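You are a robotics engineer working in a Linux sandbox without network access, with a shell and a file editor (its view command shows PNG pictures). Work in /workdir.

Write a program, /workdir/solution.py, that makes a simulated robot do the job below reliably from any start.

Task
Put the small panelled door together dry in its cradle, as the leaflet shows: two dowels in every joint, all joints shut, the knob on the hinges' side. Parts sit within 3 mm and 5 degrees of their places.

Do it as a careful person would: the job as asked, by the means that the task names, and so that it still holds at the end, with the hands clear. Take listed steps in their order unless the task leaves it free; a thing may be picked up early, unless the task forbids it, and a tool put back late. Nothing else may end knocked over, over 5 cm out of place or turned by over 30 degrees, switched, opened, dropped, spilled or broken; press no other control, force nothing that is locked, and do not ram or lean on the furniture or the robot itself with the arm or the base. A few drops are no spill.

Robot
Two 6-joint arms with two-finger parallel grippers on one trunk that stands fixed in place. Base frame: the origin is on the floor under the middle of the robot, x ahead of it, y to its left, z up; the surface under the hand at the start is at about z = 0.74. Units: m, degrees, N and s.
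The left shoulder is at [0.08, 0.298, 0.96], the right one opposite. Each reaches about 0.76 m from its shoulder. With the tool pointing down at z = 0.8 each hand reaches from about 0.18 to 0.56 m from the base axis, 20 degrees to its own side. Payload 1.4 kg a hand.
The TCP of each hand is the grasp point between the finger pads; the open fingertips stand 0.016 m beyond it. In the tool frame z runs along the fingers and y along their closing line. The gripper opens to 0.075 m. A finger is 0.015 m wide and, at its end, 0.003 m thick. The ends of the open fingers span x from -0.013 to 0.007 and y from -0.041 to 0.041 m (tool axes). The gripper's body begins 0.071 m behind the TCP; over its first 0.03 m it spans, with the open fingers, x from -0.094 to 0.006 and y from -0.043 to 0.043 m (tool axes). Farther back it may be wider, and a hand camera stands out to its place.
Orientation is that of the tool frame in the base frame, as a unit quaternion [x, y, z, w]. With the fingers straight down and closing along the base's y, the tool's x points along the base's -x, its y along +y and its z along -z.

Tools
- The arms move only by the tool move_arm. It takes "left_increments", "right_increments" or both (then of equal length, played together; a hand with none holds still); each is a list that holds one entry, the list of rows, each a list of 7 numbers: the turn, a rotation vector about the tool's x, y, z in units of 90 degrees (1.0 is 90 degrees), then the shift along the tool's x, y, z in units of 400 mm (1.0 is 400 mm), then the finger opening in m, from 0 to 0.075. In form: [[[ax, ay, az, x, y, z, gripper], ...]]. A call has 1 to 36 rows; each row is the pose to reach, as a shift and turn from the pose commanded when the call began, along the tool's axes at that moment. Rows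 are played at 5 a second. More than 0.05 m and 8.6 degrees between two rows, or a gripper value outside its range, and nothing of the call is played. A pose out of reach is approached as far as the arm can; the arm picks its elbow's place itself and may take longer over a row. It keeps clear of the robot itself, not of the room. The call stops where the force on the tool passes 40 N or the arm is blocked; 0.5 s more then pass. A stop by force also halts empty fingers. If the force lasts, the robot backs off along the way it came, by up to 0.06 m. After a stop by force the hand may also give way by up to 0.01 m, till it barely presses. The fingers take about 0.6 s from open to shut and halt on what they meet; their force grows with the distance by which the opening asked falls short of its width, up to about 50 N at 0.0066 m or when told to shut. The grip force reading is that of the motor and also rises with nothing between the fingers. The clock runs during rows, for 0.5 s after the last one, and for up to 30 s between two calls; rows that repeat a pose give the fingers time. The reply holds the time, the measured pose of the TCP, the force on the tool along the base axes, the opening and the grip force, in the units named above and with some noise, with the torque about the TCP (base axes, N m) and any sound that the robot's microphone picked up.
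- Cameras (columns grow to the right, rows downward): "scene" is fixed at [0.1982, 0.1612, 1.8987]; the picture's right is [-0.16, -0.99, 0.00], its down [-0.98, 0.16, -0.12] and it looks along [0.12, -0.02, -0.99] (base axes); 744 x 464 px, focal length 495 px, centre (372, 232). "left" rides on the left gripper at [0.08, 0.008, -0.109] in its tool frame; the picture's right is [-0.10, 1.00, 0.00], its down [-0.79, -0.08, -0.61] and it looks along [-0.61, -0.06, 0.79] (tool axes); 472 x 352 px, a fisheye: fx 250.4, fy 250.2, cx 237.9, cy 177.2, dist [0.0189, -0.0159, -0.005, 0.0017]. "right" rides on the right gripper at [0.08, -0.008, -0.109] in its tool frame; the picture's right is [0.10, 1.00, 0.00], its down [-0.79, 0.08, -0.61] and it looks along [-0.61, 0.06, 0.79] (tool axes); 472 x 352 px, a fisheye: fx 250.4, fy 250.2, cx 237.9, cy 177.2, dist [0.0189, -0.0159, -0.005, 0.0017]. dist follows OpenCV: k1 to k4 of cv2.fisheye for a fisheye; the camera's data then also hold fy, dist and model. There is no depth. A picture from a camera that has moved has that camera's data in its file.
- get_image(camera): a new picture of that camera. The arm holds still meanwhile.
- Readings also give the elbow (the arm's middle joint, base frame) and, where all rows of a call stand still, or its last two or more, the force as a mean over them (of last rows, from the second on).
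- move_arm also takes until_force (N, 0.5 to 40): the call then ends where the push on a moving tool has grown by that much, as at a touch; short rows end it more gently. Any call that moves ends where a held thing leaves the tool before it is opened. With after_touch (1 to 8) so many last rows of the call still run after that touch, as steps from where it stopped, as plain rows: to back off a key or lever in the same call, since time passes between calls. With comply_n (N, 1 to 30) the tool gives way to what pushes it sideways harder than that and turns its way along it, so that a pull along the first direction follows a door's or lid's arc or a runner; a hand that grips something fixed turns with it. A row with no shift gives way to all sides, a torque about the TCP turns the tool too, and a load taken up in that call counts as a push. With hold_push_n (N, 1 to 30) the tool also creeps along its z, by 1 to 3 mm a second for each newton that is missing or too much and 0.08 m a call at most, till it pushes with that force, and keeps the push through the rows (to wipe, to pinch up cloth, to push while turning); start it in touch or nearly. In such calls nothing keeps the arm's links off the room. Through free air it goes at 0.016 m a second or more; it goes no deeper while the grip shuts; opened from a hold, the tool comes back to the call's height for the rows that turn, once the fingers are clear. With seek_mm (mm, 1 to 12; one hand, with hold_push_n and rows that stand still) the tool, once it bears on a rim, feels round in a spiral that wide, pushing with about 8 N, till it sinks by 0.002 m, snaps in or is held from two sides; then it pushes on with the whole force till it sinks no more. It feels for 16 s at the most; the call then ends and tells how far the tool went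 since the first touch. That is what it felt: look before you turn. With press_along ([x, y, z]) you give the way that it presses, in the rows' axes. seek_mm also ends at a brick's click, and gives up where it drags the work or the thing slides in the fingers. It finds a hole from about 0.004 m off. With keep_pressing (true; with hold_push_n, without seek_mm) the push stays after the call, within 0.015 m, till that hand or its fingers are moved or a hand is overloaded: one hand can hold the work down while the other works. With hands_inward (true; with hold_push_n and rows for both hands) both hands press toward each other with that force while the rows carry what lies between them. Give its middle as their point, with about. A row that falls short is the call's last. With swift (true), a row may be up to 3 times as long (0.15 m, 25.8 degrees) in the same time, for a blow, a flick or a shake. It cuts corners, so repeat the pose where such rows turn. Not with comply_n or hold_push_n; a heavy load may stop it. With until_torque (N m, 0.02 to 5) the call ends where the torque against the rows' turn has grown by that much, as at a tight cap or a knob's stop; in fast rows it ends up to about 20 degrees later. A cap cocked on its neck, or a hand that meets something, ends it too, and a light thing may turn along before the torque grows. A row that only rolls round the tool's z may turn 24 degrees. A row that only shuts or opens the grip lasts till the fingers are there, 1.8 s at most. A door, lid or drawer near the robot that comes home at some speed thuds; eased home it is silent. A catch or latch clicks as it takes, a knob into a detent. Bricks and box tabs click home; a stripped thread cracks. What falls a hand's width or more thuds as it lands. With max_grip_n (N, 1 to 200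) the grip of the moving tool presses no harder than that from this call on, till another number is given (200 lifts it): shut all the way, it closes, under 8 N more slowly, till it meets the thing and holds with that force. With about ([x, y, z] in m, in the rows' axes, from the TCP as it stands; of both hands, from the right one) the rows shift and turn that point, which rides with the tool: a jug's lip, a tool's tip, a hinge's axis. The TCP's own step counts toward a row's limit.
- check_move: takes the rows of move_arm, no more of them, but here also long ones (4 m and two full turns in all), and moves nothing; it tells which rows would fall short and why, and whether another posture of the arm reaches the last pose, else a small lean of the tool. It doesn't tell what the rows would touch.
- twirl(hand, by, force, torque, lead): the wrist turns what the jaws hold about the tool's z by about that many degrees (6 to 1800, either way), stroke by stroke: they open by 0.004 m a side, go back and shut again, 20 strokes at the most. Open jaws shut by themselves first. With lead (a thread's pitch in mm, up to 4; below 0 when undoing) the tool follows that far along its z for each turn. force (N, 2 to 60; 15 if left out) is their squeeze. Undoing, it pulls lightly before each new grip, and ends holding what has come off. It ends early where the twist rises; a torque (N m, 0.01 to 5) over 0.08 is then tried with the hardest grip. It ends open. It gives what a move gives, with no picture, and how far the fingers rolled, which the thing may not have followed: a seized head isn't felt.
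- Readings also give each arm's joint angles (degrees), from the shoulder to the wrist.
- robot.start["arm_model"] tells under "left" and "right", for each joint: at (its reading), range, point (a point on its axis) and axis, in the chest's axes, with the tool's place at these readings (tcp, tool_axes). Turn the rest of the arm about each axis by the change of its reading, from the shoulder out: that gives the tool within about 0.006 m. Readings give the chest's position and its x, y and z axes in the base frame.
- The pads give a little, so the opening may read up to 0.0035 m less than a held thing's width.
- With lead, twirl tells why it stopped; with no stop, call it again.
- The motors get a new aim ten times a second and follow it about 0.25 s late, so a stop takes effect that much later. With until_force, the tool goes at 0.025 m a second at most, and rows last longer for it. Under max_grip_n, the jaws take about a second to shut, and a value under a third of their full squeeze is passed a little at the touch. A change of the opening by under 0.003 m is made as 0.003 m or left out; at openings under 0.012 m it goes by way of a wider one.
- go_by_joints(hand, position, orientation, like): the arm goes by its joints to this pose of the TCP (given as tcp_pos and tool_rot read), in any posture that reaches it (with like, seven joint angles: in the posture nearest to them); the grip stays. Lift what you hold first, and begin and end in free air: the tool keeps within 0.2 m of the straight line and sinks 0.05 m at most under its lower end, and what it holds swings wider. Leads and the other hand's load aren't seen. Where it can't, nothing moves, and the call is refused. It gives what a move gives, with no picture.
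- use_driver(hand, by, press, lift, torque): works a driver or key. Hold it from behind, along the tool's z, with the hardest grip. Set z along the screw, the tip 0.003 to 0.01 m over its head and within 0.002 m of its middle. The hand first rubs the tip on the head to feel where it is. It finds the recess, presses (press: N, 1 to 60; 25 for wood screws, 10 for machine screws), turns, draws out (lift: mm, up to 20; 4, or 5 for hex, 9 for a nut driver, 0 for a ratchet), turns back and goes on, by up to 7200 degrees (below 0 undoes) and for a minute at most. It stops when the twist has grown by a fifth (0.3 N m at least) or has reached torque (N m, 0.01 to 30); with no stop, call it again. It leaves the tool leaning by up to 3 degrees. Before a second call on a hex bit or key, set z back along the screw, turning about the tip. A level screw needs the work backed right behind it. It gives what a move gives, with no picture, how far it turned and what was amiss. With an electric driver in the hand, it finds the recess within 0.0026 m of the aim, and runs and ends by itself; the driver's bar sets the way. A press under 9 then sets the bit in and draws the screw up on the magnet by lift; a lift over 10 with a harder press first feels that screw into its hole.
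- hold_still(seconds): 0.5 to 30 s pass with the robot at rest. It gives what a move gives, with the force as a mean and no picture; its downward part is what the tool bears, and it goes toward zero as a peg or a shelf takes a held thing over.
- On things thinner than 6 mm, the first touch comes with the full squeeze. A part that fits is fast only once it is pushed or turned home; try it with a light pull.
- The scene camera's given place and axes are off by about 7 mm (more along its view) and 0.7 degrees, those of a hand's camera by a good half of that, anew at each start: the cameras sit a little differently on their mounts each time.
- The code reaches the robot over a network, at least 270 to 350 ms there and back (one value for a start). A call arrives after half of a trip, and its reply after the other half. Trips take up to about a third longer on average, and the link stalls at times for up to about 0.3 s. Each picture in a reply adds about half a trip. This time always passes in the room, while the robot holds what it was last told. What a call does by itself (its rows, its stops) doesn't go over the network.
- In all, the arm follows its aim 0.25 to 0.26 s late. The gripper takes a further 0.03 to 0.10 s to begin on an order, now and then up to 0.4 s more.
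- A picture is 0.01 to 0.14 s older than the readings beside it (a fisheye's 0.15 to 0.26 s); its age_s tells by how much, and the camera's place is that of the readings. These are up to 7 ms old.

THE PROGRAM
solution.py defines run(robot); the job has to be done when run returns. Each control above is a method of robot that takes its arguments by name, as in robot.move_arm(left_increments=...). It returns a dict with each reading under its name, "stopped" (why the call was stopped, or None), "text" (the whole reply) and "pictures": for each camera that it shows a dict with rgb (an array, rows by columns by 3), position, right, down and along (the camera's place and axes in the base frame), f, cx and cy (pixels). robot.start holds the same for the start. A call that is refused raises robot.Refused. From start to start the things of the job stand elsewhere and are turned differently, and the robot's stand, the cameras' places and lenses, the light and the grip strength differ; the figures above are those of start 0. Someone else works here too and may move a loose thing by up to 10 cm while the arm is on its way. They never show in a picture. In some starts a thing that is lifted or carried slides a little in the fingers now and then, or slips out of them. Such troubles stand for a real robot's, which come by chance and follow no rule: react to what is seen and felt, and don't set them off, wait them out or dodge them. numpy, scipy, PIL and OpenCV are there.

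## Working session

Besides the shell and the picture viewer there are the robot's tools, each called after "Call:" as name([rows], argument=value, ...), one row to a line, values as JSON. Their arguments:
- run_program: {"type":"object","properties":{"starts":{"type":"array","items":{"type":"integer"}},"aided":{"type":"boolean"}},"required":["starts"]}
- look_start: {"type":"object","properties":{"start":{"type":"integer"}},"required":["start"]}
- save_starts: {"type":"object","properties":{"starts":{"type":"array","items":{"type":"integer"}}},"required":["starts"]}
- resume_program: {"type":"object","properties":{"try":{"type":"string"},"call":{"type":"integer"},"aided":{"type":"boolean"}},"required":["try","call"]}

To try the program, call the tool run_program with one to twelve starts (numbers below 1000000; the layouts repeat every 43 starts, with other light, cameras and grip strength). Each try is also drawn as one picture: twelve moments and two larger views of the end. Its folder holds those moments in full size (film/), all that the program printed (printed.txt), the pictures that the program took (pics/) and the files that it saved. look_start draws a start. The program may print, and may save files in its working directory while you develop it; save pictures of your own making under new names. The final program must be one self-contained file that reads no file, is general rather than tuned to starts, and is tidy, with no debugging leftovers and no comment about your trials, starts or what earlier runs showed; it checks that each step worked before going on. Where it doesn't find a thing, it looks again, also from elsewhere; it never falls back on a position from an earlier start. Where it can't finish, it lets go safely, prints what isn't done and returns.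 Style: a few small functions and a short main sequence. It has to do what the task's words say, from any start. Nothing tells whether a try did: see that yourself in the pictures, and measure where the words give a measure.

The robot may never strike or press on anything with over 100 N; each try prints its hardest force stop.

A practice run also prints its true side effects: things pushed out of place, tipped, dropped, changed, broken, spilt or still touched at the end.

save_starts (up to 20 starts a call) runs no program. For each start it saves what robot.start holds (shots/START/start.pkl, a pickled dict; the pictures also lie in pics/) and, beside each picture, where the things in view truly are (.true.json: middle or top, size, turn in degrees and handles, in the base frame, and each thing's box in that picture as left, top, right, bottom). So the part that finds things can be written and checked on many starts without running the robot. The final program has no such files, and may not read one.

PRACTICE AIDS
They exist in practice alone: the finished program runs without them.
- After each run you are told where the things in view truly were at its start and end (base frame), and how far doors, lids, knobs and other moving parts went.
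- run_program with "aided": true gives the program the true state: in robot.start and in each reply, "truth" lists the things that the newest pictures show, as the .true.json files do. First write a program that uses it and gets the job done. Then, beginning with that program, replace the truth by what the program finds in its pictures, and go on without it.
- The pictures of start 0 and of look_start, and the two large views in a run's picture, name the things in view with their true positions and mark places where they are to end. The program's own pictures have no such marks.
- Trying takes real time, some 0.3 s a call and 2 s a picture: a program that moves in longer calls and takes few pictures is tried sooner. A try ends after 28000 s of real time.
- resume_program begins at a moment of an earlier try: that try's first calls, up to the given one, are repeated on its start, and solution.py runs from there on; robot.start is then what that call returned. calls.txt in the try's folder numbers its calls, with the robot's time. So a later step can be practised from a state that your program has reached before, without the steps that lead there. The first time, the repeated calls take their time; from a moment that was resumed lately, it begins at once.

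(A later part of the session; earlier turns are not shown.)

Call:
run_program(starts=[52,69,79,81,75,54,57,58,67,77,84,64], aided=true)

```text
start 52: the program ran to its end; ended at 1860 s after 963 calls; force stops 0; side effects: none; picture: runs/042_start52/film.png
truly, at the start (base frame, m): knob stile middle [0.4, 0.109, 0.762], turned -89.0 degrees; end rail middle [0.754, 0.281, 0.795], turned 147.0 degrees; twin-grooved rail middle [0.573, 0.464, 0.795], turned -175.0 degrees; end rail middle [0.642, 0.658, 0.795], turned -99.0 degrees; plywood door panel middle [0.437, 0.499, 0.806], turned -87.0 degrees; plywood door panel middle [0.444, 0.379, 0.806], turned -87.0 degrees; fluted dowel middle [0.522, -0.297, 0.76], turned 8.0 degrees; fluted dowel middle [0.671, 0.021, 0.76], turned 105.0 degrees; fluted dowel middle [0.337, 0.086, 0.76], turned 164.0 degrees; fluted dowel middle [0.631, -0.104, 0.76], turned -76.0 degrees; fluted dowel middle [0.653, 0.065, 0.76], turned 123.0 degrees; fluted dowel middle [0.416, -0.078, 0.76], turned 45.0 degrees; fluted dowel middle [0.639, -0.238, 0.76], turned 53.0 degrees; fluted dowel middle [0.397, -0.198, 0.76], turned -56.0 degrees; fluted dowel middle [0.617, 0.113, 0.76], turned -70.0 degrees; fluted dowel middle [0.464, -0.253, 0.76], turned -57.0 degrees
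truly, at the end (base frame, m): knob stile middle [0.4, 0.109, 0.762], turned -89.0 degrees; end rail middle [0.545, 0.045, 0.84], turned 90.0 degrees; twin-grooved rail middle [0.544, 0.17, 0.84], turned 91.0 degrees; end rail middle [0.544, 0.295, 0.84], turned -89.0 degrees; plywood door panel middle [0.544, 0.234, 0.839], turned 90.0 degrees; plywood door panel middle [0.545, 0.108, 0.839], turned 90.0 degrees; fluted dowel middle [0.544, 0.181, 0.894], turned 44.0 degrees; fluted dowel middle [0.671, 0.021, 0.76], turned 105.0 degrees; fluted dowel middle [0.545, 0.034, 0.894], turned 76.0 degrees; fluted dowel middle [0.544, 0.16, 0.895], turned -42.0 degrees; fluted dowel middle [0.545, 0.057, 0.894], turned -59.0 degrees; fluted dowel middle [0.544, 0.307, 0.894], turned -75.0 degrees; slotted block middle [0.44, 0.439, 0.754], turned -87.0 degrees; wide top board middle [0.367, -0.727, 0.764], turned -90.0 degrees
Trouble: no dowel is within reach.
Trouble: no dowel is within reach.
Trouble: no dowel is within reach.
missing 2 surveys 3

start 69: the program ran to its end; ended at 2324 s after 1400 calls; force stops 0; side effects: door dowel is still touched; picture: runs/042_start69/film.png
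truly, at the start (base frame, m): knob stile middle [0.384, -0.121, 0.762], turned -87.0 degrees; end rail middle [0.428, 0.216, 0.795], turned 139.0 degrees; twin-grooved rail middle [0.37, 0.144, 0.795], turned 0.0 degrees; end rail middle [0.39, 0.349, 0.795], turned -163.0 degrees; plywood door panel middle [0.493, 0.535, 0.806], turned -99.0 degrees; plywood door panel middle [0.474, 0.417, 0.806], turned -99.0 degrees; fluted dowel middle [0.455, -0.35, 0.76], turned 120.0 degrees; fluted dowel middle [0.469, 0.024, 0.76], turned 48.0 degrees; fluted dowel middle [0.474, -0.195, 0.76], turned 139.0 degrees; fluted dowel middle [0.499, -0.014, 0.76], turned 113.0 degrees; fluted dowel middle [0.584, 0.057, 0.766], turned 147.0 degrees; fluted dowel middle [0.626, -0.02, 0.76], turned 104.0 degrees; fluted dowel middle [0.669, -0.024, 0.76], turned 95.0 degrees; fluted dowel middle [0.511, 0.046, 0.766], turned 170.0 degrees; fluted dowel middle [0.314, -0.15, 0.76], turned 111.0 degrees; fluted dowel middle [0.699, -0.19, 0.76], turned 70.0 degrees
truly, at the end (base frame, m): knob stile middle [0.384, -0.121, 0.762], turned -87.0 degrees; end rail middle [0.544, -0.004, 0.84], turned 90.0 degrees; twin-grooved rail middle [0.544, 0.121, 0.84], turned 90.0 degrees; end rail middle [0.544, 0.246, 0.84], turned -89.0 degrees; plywood door panel middle [0.545, 0.184, 0.839], turned 90.0 degrees; plywood door panel middle [0.545, 0.058, 0.839], turned 90.0 degrees; fluted dowel middle [0.548, 0.136, 0.915], turned 178.0 degrees; fluted dowel middle [0.544, 0.257, 0.894], turned 134.0 degrees; fluted dowel middle [0.544, 0.007, 0.898], turned 118.0 degrees; fluted dowel middle [0.669, -0.024, 0.76], turned 95.0 degrees; fluted dowel middle [0.545, 0.235, 0.894],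 turned 105.0 degrees; fluted dowel middle [0.545, -0.015, 0.894], turned 14.0 degrees; hinge stile middle [0.545, 0.12, 0.762], turned -90.0 degrees; dowel holder middle [0.565, -0.205, 0.751], turned -90.0 degrees; slotted block middle [0.48, 0.477, 0.754], turned -99.0 degrees
Trouble: the panel does not go in.
RuntimeError: call limit

start 79: the program ran to its end; ended at 1349 s after 726 calls; force stops 0; side effects: door panel is still touched; picture: runs/042_start79/film.png
truly, at the start (base frame, m): knob stile middle [0.41, -0.208, 0.762], turned -88.0 degrees; end rail middle [0.644, 0.46, 0.795], turned 44.0 degrees; twin-grooved rail middle [0.491, 0.41, 0.795], turned -7.0 degrees; end rail middle [0.686, 0.175, 0.795], turned 85.0 degrees; plywood door panel middle [0.361, 0.412, 0.806], turned -90.0 degrees; plywood door panel middle [0.362, 0.292, 0.806], turned -90.0 degrees; fluted dowel middle [0.359, -0.173, 0.76], turned 106.0 degrees; fluted dowel middle [0.618, 0.045, 0.76], turned -44.0 degrees; fluted dowel middle [0.461, -0.168, 0.76], turned -162.0 degrees; fluted dowel middle [0.686, -0.288, 0.76], turned 28.0 degrees; fluted dowel middle [0.481, -0.217, 0.76], turned 51.0 degrees; fluted dowel middle [0.668, 0.019, 0.76], turned 92.0 degrees; fluted dowel middle [0.445, 0.11, 0.76], turned 16.0 degrees; fluted dowel middle [0.378, 0.155, 0.76], turned -62.0 degrees; fluted dowel middle [0.481, -0.286, 0.76], turned -107.0 degrees; fluted dowel middle [0.562, -0.38, 0.76], turned -174.0 degrees
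truly, at the end (base frame, m): knob stile middle [0.41, -0.208, 0.762], turned -88.0 degrees; end rail middle [0.545, 0.245, 0.84], turned -91.0 degrees; twin-grooved rail middle [0.545, 0.119, 0.84], turned -90.0 degrees; end rail middle [0.545, -0.006, 0.84], turned 91.0 degrees; plywood door panel middle [0.36, 0.412, 0.806], turned -90.0 degrees; plywood door panel middle [0.156, 0.53, 0.959], turned 57.0 degrees; fluted dowel middle [0.461, -0.168, 0.76], turned -162.0 degrees; fluted dowel middle [0.481, -0.217, 0.76], turned 51.0 degrees; fluted dowel middle [0.668, 0.019, 0.76], turned 92.0 degrees; fluted dowel middle [0.481, -0.286, 0.76], turned -107.0 degrees; fluted dowel middle [0.562, -0.38, 0.76], turned -174.0 degrees; fluted dowel middle [0.608, -0.351, 0.76], turned -51.0 degrees; slotted block middle [0.359, 0.352, 0.754], turned -90.0 degrees; wide top board middle [0.367, -0.777, 0.764], turned -90.0 degrees
Trouble: the left arm does not follow.
missing 9 surveys 1

start 81: the program ran to its end; ended at 1469 s after 839 calls; force stops 0; side effects: door panel is still touched; picture: runs/042_start81/film.png
truly, at the start (base frame, m): knob stile middle [0.37, -0.048, 0.762], turned -94.0 degrees; end rail middle [0.517, 0.494, 0.795], turned -50.0 degrees; twin-grooved rail middle [0.649, 0.309, 0.795], turned 127.0 degrees; end rail middle [0.686, 0.446, 0.795], turned -11.0 degrees; plywood door panel middle [0.431, 0.466, 0.806], turned -107.0 degrees; plywood door panel middle [0.396, 0.351, 0.806], turned -107.0 degrees; fluted dowel middle [0.486, -0.378, 0.76], turned -141.0 degrees; fluted dowel middle [0.429, -0.172, 0.76], turned 128.0 degrees; fluted dowel middle [0.462, -0.181, 0.76], turned 132.0 degrees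; fluted dowel middle [0.307, -0.314, 0.76], turned 4.0 degrees; fluted dowel middle [0.653, -0.308, 0.76], turned -96.0 degrees; fluted dowel middle [0.72, -0.288, 0.76], turned 179.0 degrees; fluted dowel middle [0.412, -0.343, 0.76], turned -115.0 degrees; fluted dowel middle [0.628, 0.094, 0.76], turned -106.0 degrees; fluted dowel middle [0.466, -0.286, 0.76], turned -26.0 degrees; fluted dowel middle [0.669, -0.131, 0.76], turned 79.0 degrees
truly, at the end (base frame, m): knob stile middle [0.37, -0.048, 0.762], turned -94.0 degrees; end rail middle [0.545, 0.245, 0.84], turned -91.0 degrees; twin-grooved rail middle [0.545, 0.12, 0.84], turned 91.0 degrees; end rail middle [0.545, -0.005, 0.84], turned 90.0 degrees; plywood door panel middle [0.135, 0.496, 0.98], turned -121.0 degrees; plywood door panel middle [0.545, 0.058, 0.839], turned 90.0 degrees; fluted dowel middle [0.486, -0.378, 0.76], turned -141.0 degrees; fluted dowel middle [0.462, -0.181, 0.76], turned 132.0 degrees; fluted dowel middle [0.307, -0.314, 0.76], turned 4.0 degrees; fluted dowel middle [0.412, -0.343, 0.76], turned -115.0 degrees; fluted dowel middle [0.466, -0.286, 0.76], turned -26.0 degrees; fluted dowel middle [0.466, -0.09, 0.76], turned -138.0 degrees; slotted block middle [0.411, 0.409, 0.754], turned -108.0 degrees; wide top board middle [0.367, -0.777, 0.764], turned -90.0 degrees
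Trouble: the left arm does not follow.
missing 8 surveys 1

start 75: the program ran to its end; ended at 2160 s after 1325 calls; force stops 0; side effects: door panel is still touched; picture: runs/042_start75/film.png
truly, at the start (base frame, m): knob stile middle [0.386, -0.221, 0.762], turned -93.0 degrees; end rail middle [0.382, 0.356, 0.795], turned -42.0 degrees; twin-grooved rail middle [0.664, 0.016, 0.795], turned -53.0 degrees; end rail middle [0.603, 0.371, 0.795], turned -161.0 degrees; plywood door panel middle [0.37, 0.209, 0.806], turned -102.0 degrees; plywood door panel middle [0.345, 0.092, 0.806], turned -102.0 degrees; fluted dowel middle [0.467, -0.454, 0.76], turned -56.0 degrees; fluted dowel middle [0.482, -0.202, 0.745], turned -89.0 degrees; fluted dowel middle [0.473, -0.037, 0.76], turned 152.0 degrees; fluted dowel middle [0.502, -0.349, 0.76], turned 66.0 degrees; fluted dowel middle [0.648, -0.585, 0.76], turned -171.0 degrees; fluted dowel middle [0.493, -0.312, 0.76], turned -46.0 degrees; fluted dowel middle [0.312, -0.069, 0.76], turned -135.0 degrees; fluted dowel middle [0.355, -0.523, 0.76], turned 148.0 degrees; fluted dowel middle [0.67, -0.492, 0.76], turned 120.0 degrees; fluted dowel middle [0.416, -0.453, 0.76], turned 70.0 degrees
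truly, at the end (base frame, m): knob stile middle [0.386, -0.221, 0.762], turned -93.0 degrees; end rail middle [0.545, 0.045, 0.84], turned -90.0 degrees; twin-grooved rail middle [0.546, -0.081, 0.84], turned -90.0 degrees; end rail middle [0.545, -0.205, 0.84], turned 90.0 degrees; plywood door panel middle [0.139, 0.52, 0.95], turned -118.0 degrees; plywood door panel middle [0.546, -0.143, 0.839], turned -90.0 degrees; fluted dowel middle [0.467, -0.454, 0.76], turned -56.0 degrees; fluted dowel middle [0.502, -0.349, 0.76], turned 66.0 degrees; fluted dowel middle [0.493, -0.312, 0.76], turned -46.0 degrees; fluted dowel middle [0.312, -0.069, 0.76], turned -135.0 degrees; fluted dowel middle [0.355, -0.523, 0.76], turned 148.0 degrees; fluted dowel middle [0.416, -0.453, 0.76], turned 70.0 degrees
Trouble: the panel does not go in.
Trouble: the panel does not go in.
Trouble: the left arm does not follow.
missing 8 surveys 3

start 54: the program ran to its end; ended at 2103 s after 1085 calls; force stops 0; side effects: none; picture: runs/042_start54/film.png
truly, at the start (base frame, m): knob stile middle [0.27, -0.027, 0.762], turned 92.0 degrees; end rail middle [0.638, 0.058, 0.795], turned 121.0 degrees; twin-grooved rail middle [0.526, 0.308, 0.795], turned 180.0 degrees; end rail middle [0.597, 0.313, 0.795], turned 48.0 degrees; plywood door panel middle [0.343, 0.397, 0.806], turned -64.0 degrees; plywood door panel middle [0.396, 0.29, 0.806], turned -64.0 degrees; fluted dowel middle [0.542, -0.44, 0.76], turned -56.0 degrees; fluted dowel middle [0.409, -0.052, 0.76], turned -168.0 degrees; fluted dowel middle [0.559, 0.021, 0.76], turned 32.0 degrees; fluted dowel middle [0.371, -0.354, 0.76], turned 147.0 degrees; fluted dowel middle [0.42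, -0.12, 0.76], turned -91.0 degrees; fluted dowel middle [0.552, -0.375, 0.76], turned 15.0 degrees; fluted dowel middle [0.635, -0.155, 0.76], turned -54.0 degrees; fluted dowel middle [0.412, -0.082, 0.76], turned 74.0 degrees; fluted dowel middle [0.478, -0.419, 0.76], turned 97.0 degrees; fluted dowel middle [0.613, -0.387, 0.76], turned 85.0 degrees
truly, at the end (base frame, m): knob stile middle [0.483, 0.07, 0.917], turned -90.0 degrees; end rail middle [0.494, -0.056, 0.84], turned 90.0 degrees; twin-grooved rail middle [0.494, 0.07, 0.84], turned -90.0 degrees; end rail middle [0.494, 0.195, 0.84], turned -89.0 degrees; plywood door panel middle [0.494, 0.008, 0.839], turned -90.0 degrees; plywood door panel middle [0.494, 0.132, 0.839], turned -90.0 degrees; slotted block middle [0.369, 0.343, 0.754], turned -64.0 degrees
Trouble: the left arm does not reach there.
Trouble: a panel is missing.
Trouble: no hand gets at the middle rail.
missing 0 surveys 3

start 57: the program ran to its end; ended at 1249 s after 615 calls; force stops 0; side effects: none; picture: runs/042_start57/film.png
truly, at the start (base frame, m): knob stile middle [0.331, -0.254, 0.762], turned 87.0 degrees; end rail middle [0.615, 0.428, 0.795], turned -2.0 degrees; twin-grooved rail middle [0.51, 0.285, 0.795], turned -154.0 degrees; end rail middle [0.52, 0.474, 0.795], turned -53.0 degrees; plywood door panel middle [0.349, 0.337, 0.806], turned -91.0 degrees; plywood door panel middle [0.348, 0.217, 0.806], turned -91.0 degrees; fluted dowel middle [0.616, -0.375, 0.76], turned -104.0 degrees; fluted dowel middle [0.417, 0.097, 0.76], turned -64.0 degrees; fluted dowel middle [0.341, 0.095, 0.76], turned 166.0 degrees; fluted dowel middle [0.383, -0.219, 0.76], turned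 64.0 degrees; fluted dowel middle [0.439, -0.23, 0.76], turned -143.0 degrees; fluted dowel middle [0.592, -0.403, 0.76], turned 80.0 degrees; fluted dowel middle [0.618, -0.326, 0.76], turned -17.0 degrees; fluted dowel middle [0.422, -0.076, 0.76], turned -55.0 degrees; fluted dowel middle [0.569, -0.028, 0.76], turned -111.0 degrees; fluted dowel middle [0.655, 0.024, 0.76], turned -56.0 degrees
truly, at the end (base frame, m): knob stile middle [0.331, -0.254, 0.762], turned 87.0 degrees; end rail middle [0.494, 0.195, 0.84], turned -92.0 degrees; twin-grooved rail middle [0.494, 0.07, 0.84], turned -90.0 degrees; end rail middle [0.519, 0.474, 0.795], turned -54.0 degrees; plywood door panel middle [0.349, 0.337, 0.806], turned -91.0 degrees; plywood door panel middle [0.348, 0.217, 0.806], turned -91.0 degrees; fluted dowel middle [0.616, -0.375, 0.76], turned -104.0 degrees; fluted dowel middle [0.341, 0.095, 0.76], turned 166.0 degrees; fluted dowel middle [0.383, -0.219, 0.76], turned 64.0 degrees; fluted dowel middle [0.439, -0.23, 0.76], turned -143.0 degrees; fluted dowel middle [0.592, -0.403, 0.76], turned 80.0 degrees; fluted dowel middle [0.618, -0.326, 0.76], turned -17.0 degrees; slotted block middle [0.349, 0.277, 0.754], turned -91.0 degrees
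Trouble: the fingers have landed on something.
Trouble: the fingers have landed on something.
Trouble: the left arm does not follow.
missing 10 surveys 3

start 58: the program ran to its end; ended at 2019 s after 1065 calls; force stops 0; side effects: door knob stile is still touched; picture: runs/042_start58/film.png
truly, at the start (base frame, m): knob stile middle [0.293, -0.166, 0.762], turned -80.0 degrees; end rail middle [0.607, 0.432, 0.795], turned -169.0 degrees; twin-grooved rail middle [0.537, 0.537, 0.795], turned -49.0 degrees; end rail middle [0.525, 0.627, 0.795], turned -107.0 degrees; plywood door panel middle [0.354, 0.439, 0.806], turned -116.0 degrees; plywood door panel middle [0.301, 0.331, 0.806], turned -116.0 degrees; fluted dowel middle [0.403, -0.403, 0.76], turned -7.0 degrees; fluted dowel middle [0.528, -0.407, 0.76], turned -13.0 degrees; fluted dowel middle [0.389, -0.205, 0.76], turned 64.0 degrees; fluted dowel middle [0.376, -0.07, 0.76], turned 137.0 degrees; fluted dowel middle [0.503, -0.347, 0.76], turned 154.0 degrees; fluted dowel middle [0.365, -0.108, 0.76], turned 118.0 degrees; fluted dowel middle [0.383, -0.344, 0.76], turned -70.0 degrees; fluted dowel middle [0.209, -0.165, 0.76], turned 59.0 degrees; fluted dowel middle [0.569, 0.141, 0.76], turned -36.0 degrees; fluted dowel middle [0.386, -0.161, 0.76], turned 13.0 degrees
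truly, at the end (base frame, m): knob stile middle [0.092, 0.422, 1.066], turned 57.0 degrees; end rail middle [0.445, -0.005, 0.84], turned 90.0 degrees; twin-grooved rail middle [0.445, 0.12, 0.84], turned -89.0 degrees; end rail middle [0.445, 0.245, 0.84], turned -89.0 degrees; plywood door panel middle [0.445, 0.058, 0.839], turned 90.0 degrees; plywood door panel middle [0.445, 0.183, 0.839], turned 90.0 degrees; fluted dowel middle [0.445, 0.109, 0.894], turned 30.0 degrees; fluted dowel middle [0.446, 0.006, 0.894], turned 119.0 degrees; fluted dowel middle [0.446, -0.016, 0.894], turned 162.0 degrees; fluted dowel middle [0.445, 0.131, 0.894], turned -14.0 degrees; slotted block middle [0.327, 0.385, 0.754], turned -116.0 degrees; wide top board middle [0.267, -0.777, 0.764], turned -90.0 degrees
Trouble: things round the dowel are not where they were.
Trouble: things round the dowel are not where they were.
Trouble: the left arm does not follow.
missing 1 surveys 3

start 67: the program ran to its end; ended at 1802 s after 1007 calls; force stops 0; side effects: none; picture: runs/042_start67/film.png
truly, at the start (base frame, m): knob stile middle [0.299, -0.092, 0.762], turned -83.0 degrees; end rail middle [0.286, 0.124, 0.795], turned 133.0 degrees; twin-grooved rail middle [0.618, 0.467, 0.795], turned 19.0 degrees; end rail middle [0.422, 0.485, 0.795], turned 34.0 degrees; plywood door panel middle [0.276, 0.399, 0.806], turned -95.0 degrees; plywood door panel middle [0.266, 0.28, 0.806], turned -95.0 degrees; fluted dowel middle [0.346, -0.379, 0.76], turned -133.0 degrees; fluted dowel middle [0.366, 0.01, 0.76], turned 149.0 degrees; fluted dowel middle [0.37, -0.074, 0.76], turned 27.0 degrees; fluted dowel middle [0.547, -0.321, 0.76],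 turned -75.0 degrees; fluted dowel middle [0.543, -0.104, 0.76], turned 131.0 degrees; fluted dowel middle [0.471, -0.415, 0.76], turned 133.0 degrees; fluted dowel middle [0.338, -0.33, 0.76], turned -62.0 degrees; fluted dowel middle [0.55, -0.373, 0.76], turned -79.0 degrees; fluted dowel middle [0.546, -0.239, 0.76], turned -150.0 degrees; fluted dowel middle [0.518, 0.005, 0.76], turned -59.0 degrees
truly, at the end (base frame, m): knob stile middle [0.435, 0.07, 0.917], turned -90.0 degrees; end rail middle [0.445, -0.055, 0.84], turned 90.0 degrees; twin-grooved rail middle [0.445, 0.07, 0.84], turned -90.0 degrees; end rail middle [0.445, 0.194, 0.84], turned -91.0 degrees; plywood door panel middle [0.446, 0.007, 0.839], turned 90.0 degrees; plywood door panel middle [0.445, 0.132, 0.839], turned -90.0 degrees; slotted block middle [0.27, 0.34, 0.754], turned -95.0 degrees; wide top board middle [0.267, -0.827, 0.764], turned -90.0 degrees
missing 0 surveys 1

start 77: the program ran to its end; ended at 1609 s after 903 calls; force stops 0; side effects: none; picture: runs/042_start77/film.png
truly, at the start (base frame, m): knob stile middle [0.179, -0.08, 0.762], turned -90.0 degrees; end rail middle [0.538, 0.258, 0.795], turned 10.0 degrees; twin-grooved rail middle [0.363, 0.6, 0.795], turned -52.0 degrees; end rail middle [0.248, 0.25, 0.795], turned 82.0 degrees; plywood door panel middle [0.326, 0.48, 0.806], turned -86.0 degrees; plywood door panel middle [0.335, 0.36, 0.806], turned -86.0 degrees; fluted dowel middle [0.232, -0.104, 0.76], turned -15.0 degrees; fluted dowel middle [0.267, -0.371, 0.76], turned 113.0 degrees; fluted dowel middle [0.447, 0.08, 0.76], turned -45.0 degrees; fluted dowel middle [0.495, -0.373, 0.76], turned -30.0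 degrees; fluted dowel middle [0.477, 0.07, 0.76], turned -54.0 degrees; fluted dowel middle [0.324, -0.183, 0.76], turned -156.0 degrees; fluted dowel middle [0.49, 0.188, 0.76], turned -123.0 degrees; fluted dowel middle [0.259, 0.064, 0.76], turned 44.0 degrees; fluted dowel middle [0.245, 0.157, 0.76], turned -80.0 degrees; fluted dowel middle [0.277, -0.175, 0.76], turned -45.0 degrees
truly, at the end (base frame, m): knob stile middle [0.384, 0.119, 0.917], turned -90.0 degrees; end rail middle [0.395, -0.006, 0.84], turned 90.0 degrees; twin-grooved rail middle [0.395, 0.119, 0.84], turned -90.0 degrees; end rail middle [0.395, 0.244, 0.84], turned -90.0 degrees; plywood door panel middle [0.395, 0.056, 0.839], turned 90.0 degrees; plywood door panel middle [0.395, 0.181, 0.839], turned 90.0 degrees; slotted block middle [0.33, 0.42, 0.754], turned -86.0 degrees; wide top board middle [0.217, -0.777, 0.764], turned -90.0 degrees; shelf board middle [0.335, -0.8, 0.763], turned -90.0 degrees
missing 0 surveys 1

start 84: the program ran to its end; ended at 1227 s after 618 calls; force stops 0; side effects: none; picture: runs/042_start84/film.png
truly, at the start (base frame, m): knob stile middle [0.214, -0.221, 0.762], turned -83.0 degrees; end rail middle [0.321, 0.087, 0.795], turned 142.0 degrees; twin-grooved rail middle [0.182, 0.12, 0.795], turned -111.0 degrees; end rail middle [0.192, 0.235, 0.795], turned -78.0 degrees; plywood door panel middle [0.326, 0.422, 0.806], turned -89.0 degrees; plywood door panel middle [0.329, 0.302, 0.806], turned -89.0 degrees; fluted dowel middle [0.182, -0.019, 0.76], turned 161.0 degrees; fluted dowel middle [0.528, -0.287, 0.76], turned 146.0 degrees; fluted dowel middle [0.465, -0.091, 0.76], turned 5.0 degrees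; fluted dowel middle [0.491, -0.312, 0.76], turned -175.0 degrees; fluted dowel middle [0.335, -0.451, 0.76], turned 162.0 degrees; fluted dowel middle [0.314, -0.222, 0.76], turned 63.0 degrees; fluted dowel middle [0.287, -0.04, 0.76], turned -9.0 degrees; fluted dowel middle [0.533, -0.249, 0.76], turned -21.0 degrees; fluted dowel middle [0.283, -0.157, 0.76], turned -79.0 degrees; fluted dowel middle [0.334, -0.265, 0.76], turned 79.0 degrees
truly, at the end (base frame, m): knob stile middle [0.214, -0.221, 0.762], turned -83.0 degrees; end rail middle [0.395, -0.106, 0.84], turned 90.0 degrees; twin-grooved rail middle [0.182, 0.12, 0.795], turned -111.0 degrees; end rail middle [0.394, 0.145, 0.84], turned -90.0 degrees; plywood door panel middle [0.326, 0.422, 0.806], turned -89.0 degrees; plywood door panel middle [0.329, 0.302, 0.806], turned -89.0 degrees; fluted dowel middle [0.182, -0.019, 0.76], turned 161.0 degrees; fluted dowel middle [0.528, -0.287, 0.76], turned 146.0 degrees; fluted dowel middle [0.491, -0.312, 0.76], turned -175.0 degrees; fluted dowel middle [0.335, -0.451, 0.76], turned 162.0 degrees; fluted dowel middle [0.395, 0.009, 0.784], turned 45.0 degrees; fluted dowel middle [0.287, -0.04, 0.76], turned -9.0 degrees; fluted dowel middle [0.395, 0.031, 0.784], turned 136.0 degrees; fluted dowel middle [0.524, -0.351, 0.76], turned -8.0 degrees; slotted block middle [0.327, 0.362, 0.754], turned -89.0 degrees; dowel holder middle [0.415, -0.305, 0.751], turned -90.0 degrees
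Trouble: no rail is within reach.
Trouble: no rail is within reach.
Trouble: no rail is within reach.
missing 10 surveys 3

start 64: the program ran to its end; ended at 1557 s after 805 calls; force stops 0; side effects: door dowel is still touched; picture: runs/042_start64/film.png
truly, at the start (base frame, m): knob stile middle [0.191, -0.199, 0.762], turned -91.0 degrees; end rail middle [0.478, 0.373, 0.795], turned -21.0 degrees; twin-grooved rail middle [0.306, 0.082, 0.795], turned 74.0 degrees; end rail middle [0.494, 0.189, 0.795], turned -31.0 degrees; plywood door panel middle [0.28, 0.426, 0.806], turned -74.0 degrees; plywood door panel middle [0.312, 0.31, 0.806], turned -74.0 degrees; fluted dowel middle [0.532, -0.055, 0.76], turned -41.0 degrees; fluted dowel middle [0.46, -0.046, 0.76], turned -28.0 degrees; fluted dowel middle [0.487, -0.243, 0.76], turned -32.0 degrees; fluted dowel middle [0.249, -0.196, 0.76], turned -160.0 degrees; fluted dowel middle [0.481, -0.098, 0.76], turned -62.0 degrees; fluted dowel middle [0.249, 0.023, 0.76], turned 1.0 degrees; fluted dowel middle [0.549, -0.114, 0.76], turned -137.0 degrees; fluted dowel middle [0.236, 0.141, 0.76], turned -117.0 degrees; fluted dowel middle [0.519, -0.355, 0.76], turned 20.0 degrees; fluted dowel middle [0.486, -0.193, 0.745], turned -72.0 degrees
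truly, at the end (base frame, m): knob stile middle [0.191, -0.199, 0.762], turned -91.0 degrees; end rail middle [0.395, -0.055, 0.84], turned 91.0 degrees; twin-grooved rail middle [0.394, 0.071, 0.84], turned 91.0 degrees; end rail middle [0.394, 0.195, 0.84], turned -90.0 degrees; plywood door panel middle [0.394, 0.133, 0.839], turned 90.0 degrees; plywood door panel middle [0.395, 0.008, 0.839], turned -90.0 degrees; fluted dowel middle [0.394, 0.06, 0.894], turned 18.0 degrees; fluted dowel middle [0.394, 0.082, 0.894], turned -91.0 degrees; fluted dowel middle [0.394, -0.044, 0.895], turned -126.0 degrees; fluted dowel middle [0.14, -0.5, 0.986], turned -150.0 degrees; fluted dowel middle [0.394, 0.184, 0.894], turned 134.0 degrees; slotted block middle [0.295, 0.368, 0.754], turned -74.0 degrees; wide top board middle [0.217, -0.827, 0.764], turned -90.0 degrees; dowel holder middle [0.415, -0.255, 0.751], turned -90.0 degrees
Trouble: there is no room for the dowel.
missing 2 surveys 1
```

```bash
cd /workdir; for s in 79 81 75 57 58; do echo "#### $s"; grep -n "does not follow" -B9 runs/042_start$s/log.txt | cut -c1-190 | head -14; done
```

```text
#### 79
846-  trouble in a move: the panel does not go in
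847-    route 0 [  0.  115.2] [30.  30.  40.  43.1 47.9 52.4 52.4 52.4 64.7 64.7 64.7 61.7 61.7 54.8 52.4 52.4 52.4 47.6 48.8 49.7 50.3 50.6 60.7 60.7 60.7 60.4 59.9 59.1 58.  56.6 55.  53. 
848-    route 0.06 [  0.  115.2] [30.  30.  40.  43.1 43.1 43.1 37.9 32.4 30.9 30.9 31.7 34.8 37.6 40.2 42.4 44.4 46.2 47.6 48.8 49.7 50.3 50.6 50.7 50.7 50.7 50.4 49.9 49.1 48.  46.6 45.  4
849-    route 0.12 [  0.  115.2] [30.  30.  30.  30.  30.  23.1 16.8 20.9 24.7 28.3 31.7 34.8 37.6 40.2 42.4 44.4 46.2 47.6 48.8 49.7 50.3 50.6 50.7 50.7 50.7 50.4 49.9 49.1 48.  46.6 45.  4
850-    route 0.18 [  0.  115.2] [30.  30.  30.  30.   7.9 12.4 16.8 20.9 24.7 28.3 31.7 34.8 37.6 40.2 42.4 44.4 46.2 47.6 48.8 49.7 50.3 50.6 50.7 50.7 50.7 50.4 49.9 49.1 55.  55.  55.  5
851-      steer 22 [ 1.4 -2.   4.9] [-0.4 -0.5 -0.4  0.8  0.2  0.4]
852-      steer 14 [ 2.3  0.1 11.7] [-0.4 -1.1 -0.9  2.1  0.8 -0.2]
853-      steer 8 [ 2.6  8.8 14.6] [-0.1 -0.6 -0.9  2.7  2.6  0. ]
854-      steer 4 [ 2.4 11.3 17.1] [-0.  -0.9 -0.7  3.   3.1  0.2]
855:TROUBLE the left arm does not follow @ 721
#### 81
1021-  trouble in a move: the panel does not go in
1022-    route 0 [ 0.  34.4] [20. 30. 30. 30. 30. 40. 40. 40. 50. 50. 50. 60. 60. 60. 60. 60.  0.  0.  0.  0.  0.  0.  0.  0.  0.  0.  0.  0.  0.  0.  0.  0.  0.  0.  0.  0.] least 30
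1023-    route 0.06 [ 0.  34.4] [20. 20. 30. 30. 30. 30. 40. 40. 50. 50. 50.  0.  0.  0.  0.  0.  0.  0.  0.  0.  0.  0.  0.  0.  0.  0.  0.  0.  0.  0.  0.  0.  0.  0.  0.  0.] least 30
1024-    route 0.12 [ 0.  34.4] [20. 20. 20. 20. 20. 20.  0.  0.  0.  0.  0.  0.  0.  0.  0.  0.  0.  0.  0.  0.  0.  0.  0.  0.  0.  0.  0.  0.  0.  0.  0.  0.  0.  0.  0.  0.] least 29
1025-      steer 22 [ 3.2 -2.4 -0. ] [-0.3  0.3 -0.5  0.1 -0.2  0.1]
1026-      steer 14 [ 3.3 -2.   7.5] [-0.3 -0.3 -1.3  1.6 -0.2  0.2]
1027-      steer 8 [ 3.6 -1.5 12.9] [-0.2 -1.2 -1.4  2.  -0.3 -0.1]
1028-      steer 4 [ 3.8 -0.6 16.5] [-0.3 -1.9 -1.1  2.   0.  -0. ]
1029-      steer 1 [ 4.3  0.3 19. ] [-0.2 -2.3 -0.9  1.9 -0.1 -0.3]
1030:TROUBLE the left arm does not follow @ 835
#### 75
1676-  trouble in a move: the left arm does not reach there
1677-    route 0 [10.  34.4] [20. 30. 40. 40. 50. 60. 70. 70. 70. 70.  0.  0.  0.  0.  0.  0.  0.  0.  0.  0.] least 30
1678-    route 0.06 [10.  34.4] [20. 30. 40. 40. 40.  0.  0.  0.  0.  0.  0.  0.  0.  0.  0.  0.  0.  0.  0.  0.] least 30
1679-    route 0.12 [10.  34.4] [20. 30. 30. 30.  0.  0.  0.  0.  0.  0.  0.  0.  0.  0.  0.  0.  0.  0.  0.  0.] least 30
1680-      steer 22 [-1.8 -0.5  1.4] [-0.3 -0.5  0.2  0.2  0.4  0.3]
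1681-      steer 14 [-2.1 -2.5  8.1] [ 0.  -0.6 -0.4  1.7 -0.6  0.1]
1682-      steer 8 [-0.5 -4.6 13.3] [ 0.1 -1.  -0.6  2.3 -1.4  0.2]
1683-      steer 4 [-0.4 -6.1 17.1] [ 0.2 -1.1 -0.9  3.  -1.9  0.2]
1684-      steer 1 [-0.5 -7.5 19.6] [ 0.5 -1.2 -0.8  3.4 -2.7 -0.1]
1685:TROUBLE the left arm does not follow @ 1320
#### 57
760-  seen end rail [125. 100.] -0.2 [-0.5  0.2  0.3  0.1  0.1 -1.1] 0.67 510
761-MOVE @604 left end rail [ 24.  404.3  54.4] yaw 127 pitch 28 -> [   0. -125.  100.] yaw -90 pitch 28 cost 10.3
762-    route 0 [ 0. 34.] [10. 10. 10. 10. 10. 10. 10. 10. 10. 20. 20. 20. 10.  0.  0.  0.  0.  0.  0.  0.  0.  0.  0.  0.  0.  0.] least 30
763-  hover [-0.3  0.7 -0.7 -0.   0.  -0.6] 0.96 219
764-    grooves [0.9 0. ]
765-  shades end rail [89.5  0. ]
766-      steer 44.34328806600731 [25.1  6.2 -2.9] [-0.1  0.3 -0.  -6.3 -0.2  0.1]
767-      steer 38.34328806600731 [17.3  4.5 -3. ] [-0.1 -0.8  2.  -5.9  0.1 -0. ]
768-      steer 26.34328806600731 [13.2  3.4  7.1] [-0.1 -2.8  3.4 -5.4 -0.  -0.2]
769:  trouble in a move: the left arm does not follow
770:TROUBLE the left arm does not follow @ 612
#### 58
1280-  shut 23.8 [-0.5  0.1 -2.3 -0.  -0.1 -0.1]
1281-  load [ 0.   0.   0.4 -0.1  0.3 -0.1] 0.43 92
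1282-    route 0 [70.3  0. ] [0. 0. 0. 0. 0. 0. 0. 0. 0. 0. 0. 0. 0. 0.] least 30
1283-  load [ 0.   0.1  0.1 -0.  -0.1 -0. ] 0.35 92
1284-  TURNED [np.float64(0.0), np.float64(0.0), np.float64(0.0), np.float64(0.0), np.float64(0.07), np.float64(0.14), np.float64(0.34), np.float64(0.37), np.float64(0.52), np.float64(0.04),
1285-  trouble in a move: the knob stile has turned in the fingers
1286-    route 0 [ 0.  40.7] [ 0.  0.  0.  0.  0. 10. 10. 10. 10. 10. 10. 10.  0.  0.  0.  0.  0.  0.  0.] least 28
1287-      steer 22 [ 7.2  2.2 20.9] [ 0.2 -2.5 -1.3  4.2  1.6 -0.9]
1288-      steer 14 [ 7.4  2.5 27.2] [ 0.1 -3.4 -1.5  5.6  2.1 -1.3]
1289:TROUBLE the left arm does not follow @ 1061
```

```bash
cd /workdir && python tab.py 042 dowel; python tab.py 042 rail;  python tab.py 042 stile -a
```

```text
## start52
  .p32  .p44  .p32  .p20  .p20  .p20  .p32U  .p32U  .p32U  .p53U  .p20T  .p20U
## start54
  .p32  .p20  .p20  .p20  .p20  .p32  .p20U  .p20U  810 R dowel  [11, 155] y60 p32 n2 s0 7:21 13:21 3:20 0:21 7:16 13:5 16:-1 19:-2 0:-2 
  870 R dowel  [-11, 155] y75 p32 n2 s0 7:21 13:22 3:21 0:22 7:18 13:12 16:8 19:2 22:-2 25:-3 25:-3 0:-3 
  932 L dowel  [136, 155] y-15 p44 n2 s0 7:24 3:22 0:22 7:18 13:12 16:3 19:3 0:1 
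  .p44U
## start57
  .p20  .p20  .p44  189 R dowel  [114, 45] y45 p44 n2 s1 7:22 13:23 3:22 0:24 7:16 13:11 16:4 19:1 22:-2 25:-4 
  .p20  .p20
## start58
  .p20  111 L dowel  [11, 45] y-15 p8 n0 s0  things round the dowel are not where they 
  .p20  225 L dowel  [11, 45] y-15 p8 n0 s0  things round the dowel are not where they 
  .p20  .p20  .p20  .p20  .p20  .p20U  .p20U  .p32U  .p32U  890 R dowel  [114, 155] y60 p53 n4 s2 7:22 13:23 3:20 0:19 7:22 13:25 7:22 3:21 0:20 7:17 13:6 16:2 
  .p32U
## start64
  .p20  .p20  .p8  .p20  .p20  .p20  .p20U  612 R dowel  [-11, 155] y60 p20 n2 s0 7:23 3:22 0:22 7:19 13:13 16:9 19:1 22:-1 25:-2 0:-3 
  .p20U  .p20U  .p44U  787 R dowel T [13, 5] y90 p-0 n0 s0  there is no room for the dowel @ 803

## start67
  .p20  .p20  .p20  .p20  229 R dowel  [-11, 45] y15 p20 n2 s0 7:22 13:22 3:21 0:21 7:16 13:9 16:0 19:-0 0:-2 
  289 L dowel  [136, 45] y-0 p53 n2 s1 7:22 13:22 3:22 0:21 7:20 13:15 16:11 19:5 22:2 
  .p20U  .p20U  657 R dowel  [11, 155] y60 p32 n3 s0 7:22 13:22 3:22 0:21 7:21 13:21 3:20 0:20 7:18 13:13 16:8 19:0 22:0 0:-2 
  736 R dowel  [-11, 155] y75 p32 n2 s0 7:21 13:21 3:20 0:20 7:15 13:1 16:-0 19:-1 0:-2 
  793 R dowel  [114, 155] y60 p44 n3 s0 7:22 13:23 3:21 0:20 7:22 13:22 3:21 0:20 7:16 13:7 16:2 19:1 0:-1 
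  874 R dowel  [136, 155] y15 p53 n3 s0 7:22 13:23 3:21 0:20 7:22 13:22 3:21 0:20 7:16 13:2 16:0 19:-0 0:-3 

## start69
  .p32  .p20  .p20  192 R dowel  [-136, 45] y30 p44 n2 s0 7:23 3:22 0:20 7:18 13:11 16:2 19:1 0:-1 
  251 R dowel  [-11, 45] y45 p44 n1 s1 7:19 13:13 16:6 19:2 22:1 25:-1 
  .p32  .p20U  1168 R dowel  [-136, 155] y30 p32 n2 s0 7:23 3:23 0:22 7:20 13:12 16:2 19:-0 22:-0 0:-2 
  .p20U  .p44U  1303 R dowel  [11, 155] y45 p53 n4 s0 7:23 3:21 0:20 7:23 3:21 0:20 7:23 3:22 0:20 

## start75
  .p-46  110 R dowel  [-114, 45] y15 p32 n2 s0 7:22 13:22 3:21 0:20 7:19 13:13 16:6 19:1 22:0 0:-1 
  .p20  .p44  .p44  283 R dowel  [136, 45] y15 p32 n2 s1 7:22 13:23 3:21 0:21 7:20 13:12 16:5 19:-1 22:-3 25:-4 

## start77
  .p20  .p20  .p20  .p20  .p20  .p20  .p20U  .p20U  .p20U  667 L dowel  [11, 155] y-60 p20 n2 s0 7:22 13:22 3:22 0:22 7:16 13:6 16:1 19:0 0:-0 
  .p8U  763 R dowel  [114, 155] y60 p44 n2 s0 7:22 13:22 3:21 0:20 7:17 13:2 16:2 19:2 0:-1 

## start79
  .p32  .p32  153 L dowel  [114, 45] y-0 p20 n2 s0 7:24 3:23 0:22 7:19 13:14 16:9 19:3 22:1 25:1 0:-0 
  .p32  252 L dowel  [11, 45] y-15 p20 n3 s0 7:24 3:23 0:22 7:23 3:23 0:22 7:18 13:11 16:3 19:2 0:1 
  .p20
## start81
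  .p32  .p44  .p20  186 R dowel  [-11, 45] y45 p44 n3 s0 7:22 13:23 3:21 0:20 7:22 13:22 3:21 0:23 7:17 13:11 16:2 19:1 0:-2 
  .p32  .p32  .p20
## start84
  .p-5  120 R dowel  [-114, 45] y30 p20 n2 s0 7:21 13:21 3:21 0:22 7:19 13:11 16:2 19:-2 22:-3 0:-3 
  .p20  .p8  .p20  .p20
## start52
  .p64  .p28  .p70T  .p15
## start54
  .p52  .p28  .p15
## start57
  .p15  .p28  404 L end rail  [-125, 100] y-90 p28 n0 s0  the fingers have landed on something @ 412
  504 L end rail  [-125, 100] y-90 p28 n0 s0  the fingers have landed on something @ 511
  604 L end rail  [-125, 100] y-90 p28 n0 s0  the left arm does not follow @ 612

## start58
  .p40  .p28  .p28
## start64
  .p15  .p15  .p15T  .p15
## start67
  .p28  .p15  .p15
## start69
  .p15  .p28  .p52
## start75
  .p64  .p28  .p28T  .p15
## start77
  .p15  .p15  .p15
## start79
  377 L end rail  [-125, 100] y-0 p52 n2 s0 7:23 13:23 16:22 19:22 0:21 7:22 13:22 16:14 13:4 16:4 19:3 0:2 
  .p40  .p28
## start81
  .p40  .p15  .p52T  .p40
## start84
  .p15  .p-0T  .p15
## start52

## start54
  1040 L knob sti  [0, 178] y90 p-15 n1 s0 7:4 13:-0 16:-0 0:-2 

## start57

## start58
  1037 L knob sti  [0, 178] y-90 p30 n0 s0  the left arm does not follow @ 1061

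## start64

## start67
  962 L knob sti  [0, 178] y-90 p15 n1 s0 7:4 13:0 16:0 0:-0 

## start69

## start75

## start77
  831 R knob sti T [-122, 22] y90 p-0 n0 s0  
  857 L knob sti  [0, 178] y-90 p-0 n1 s0 7:11 13:1 16:0 0:-0 

## start79

## start81

## start84
```

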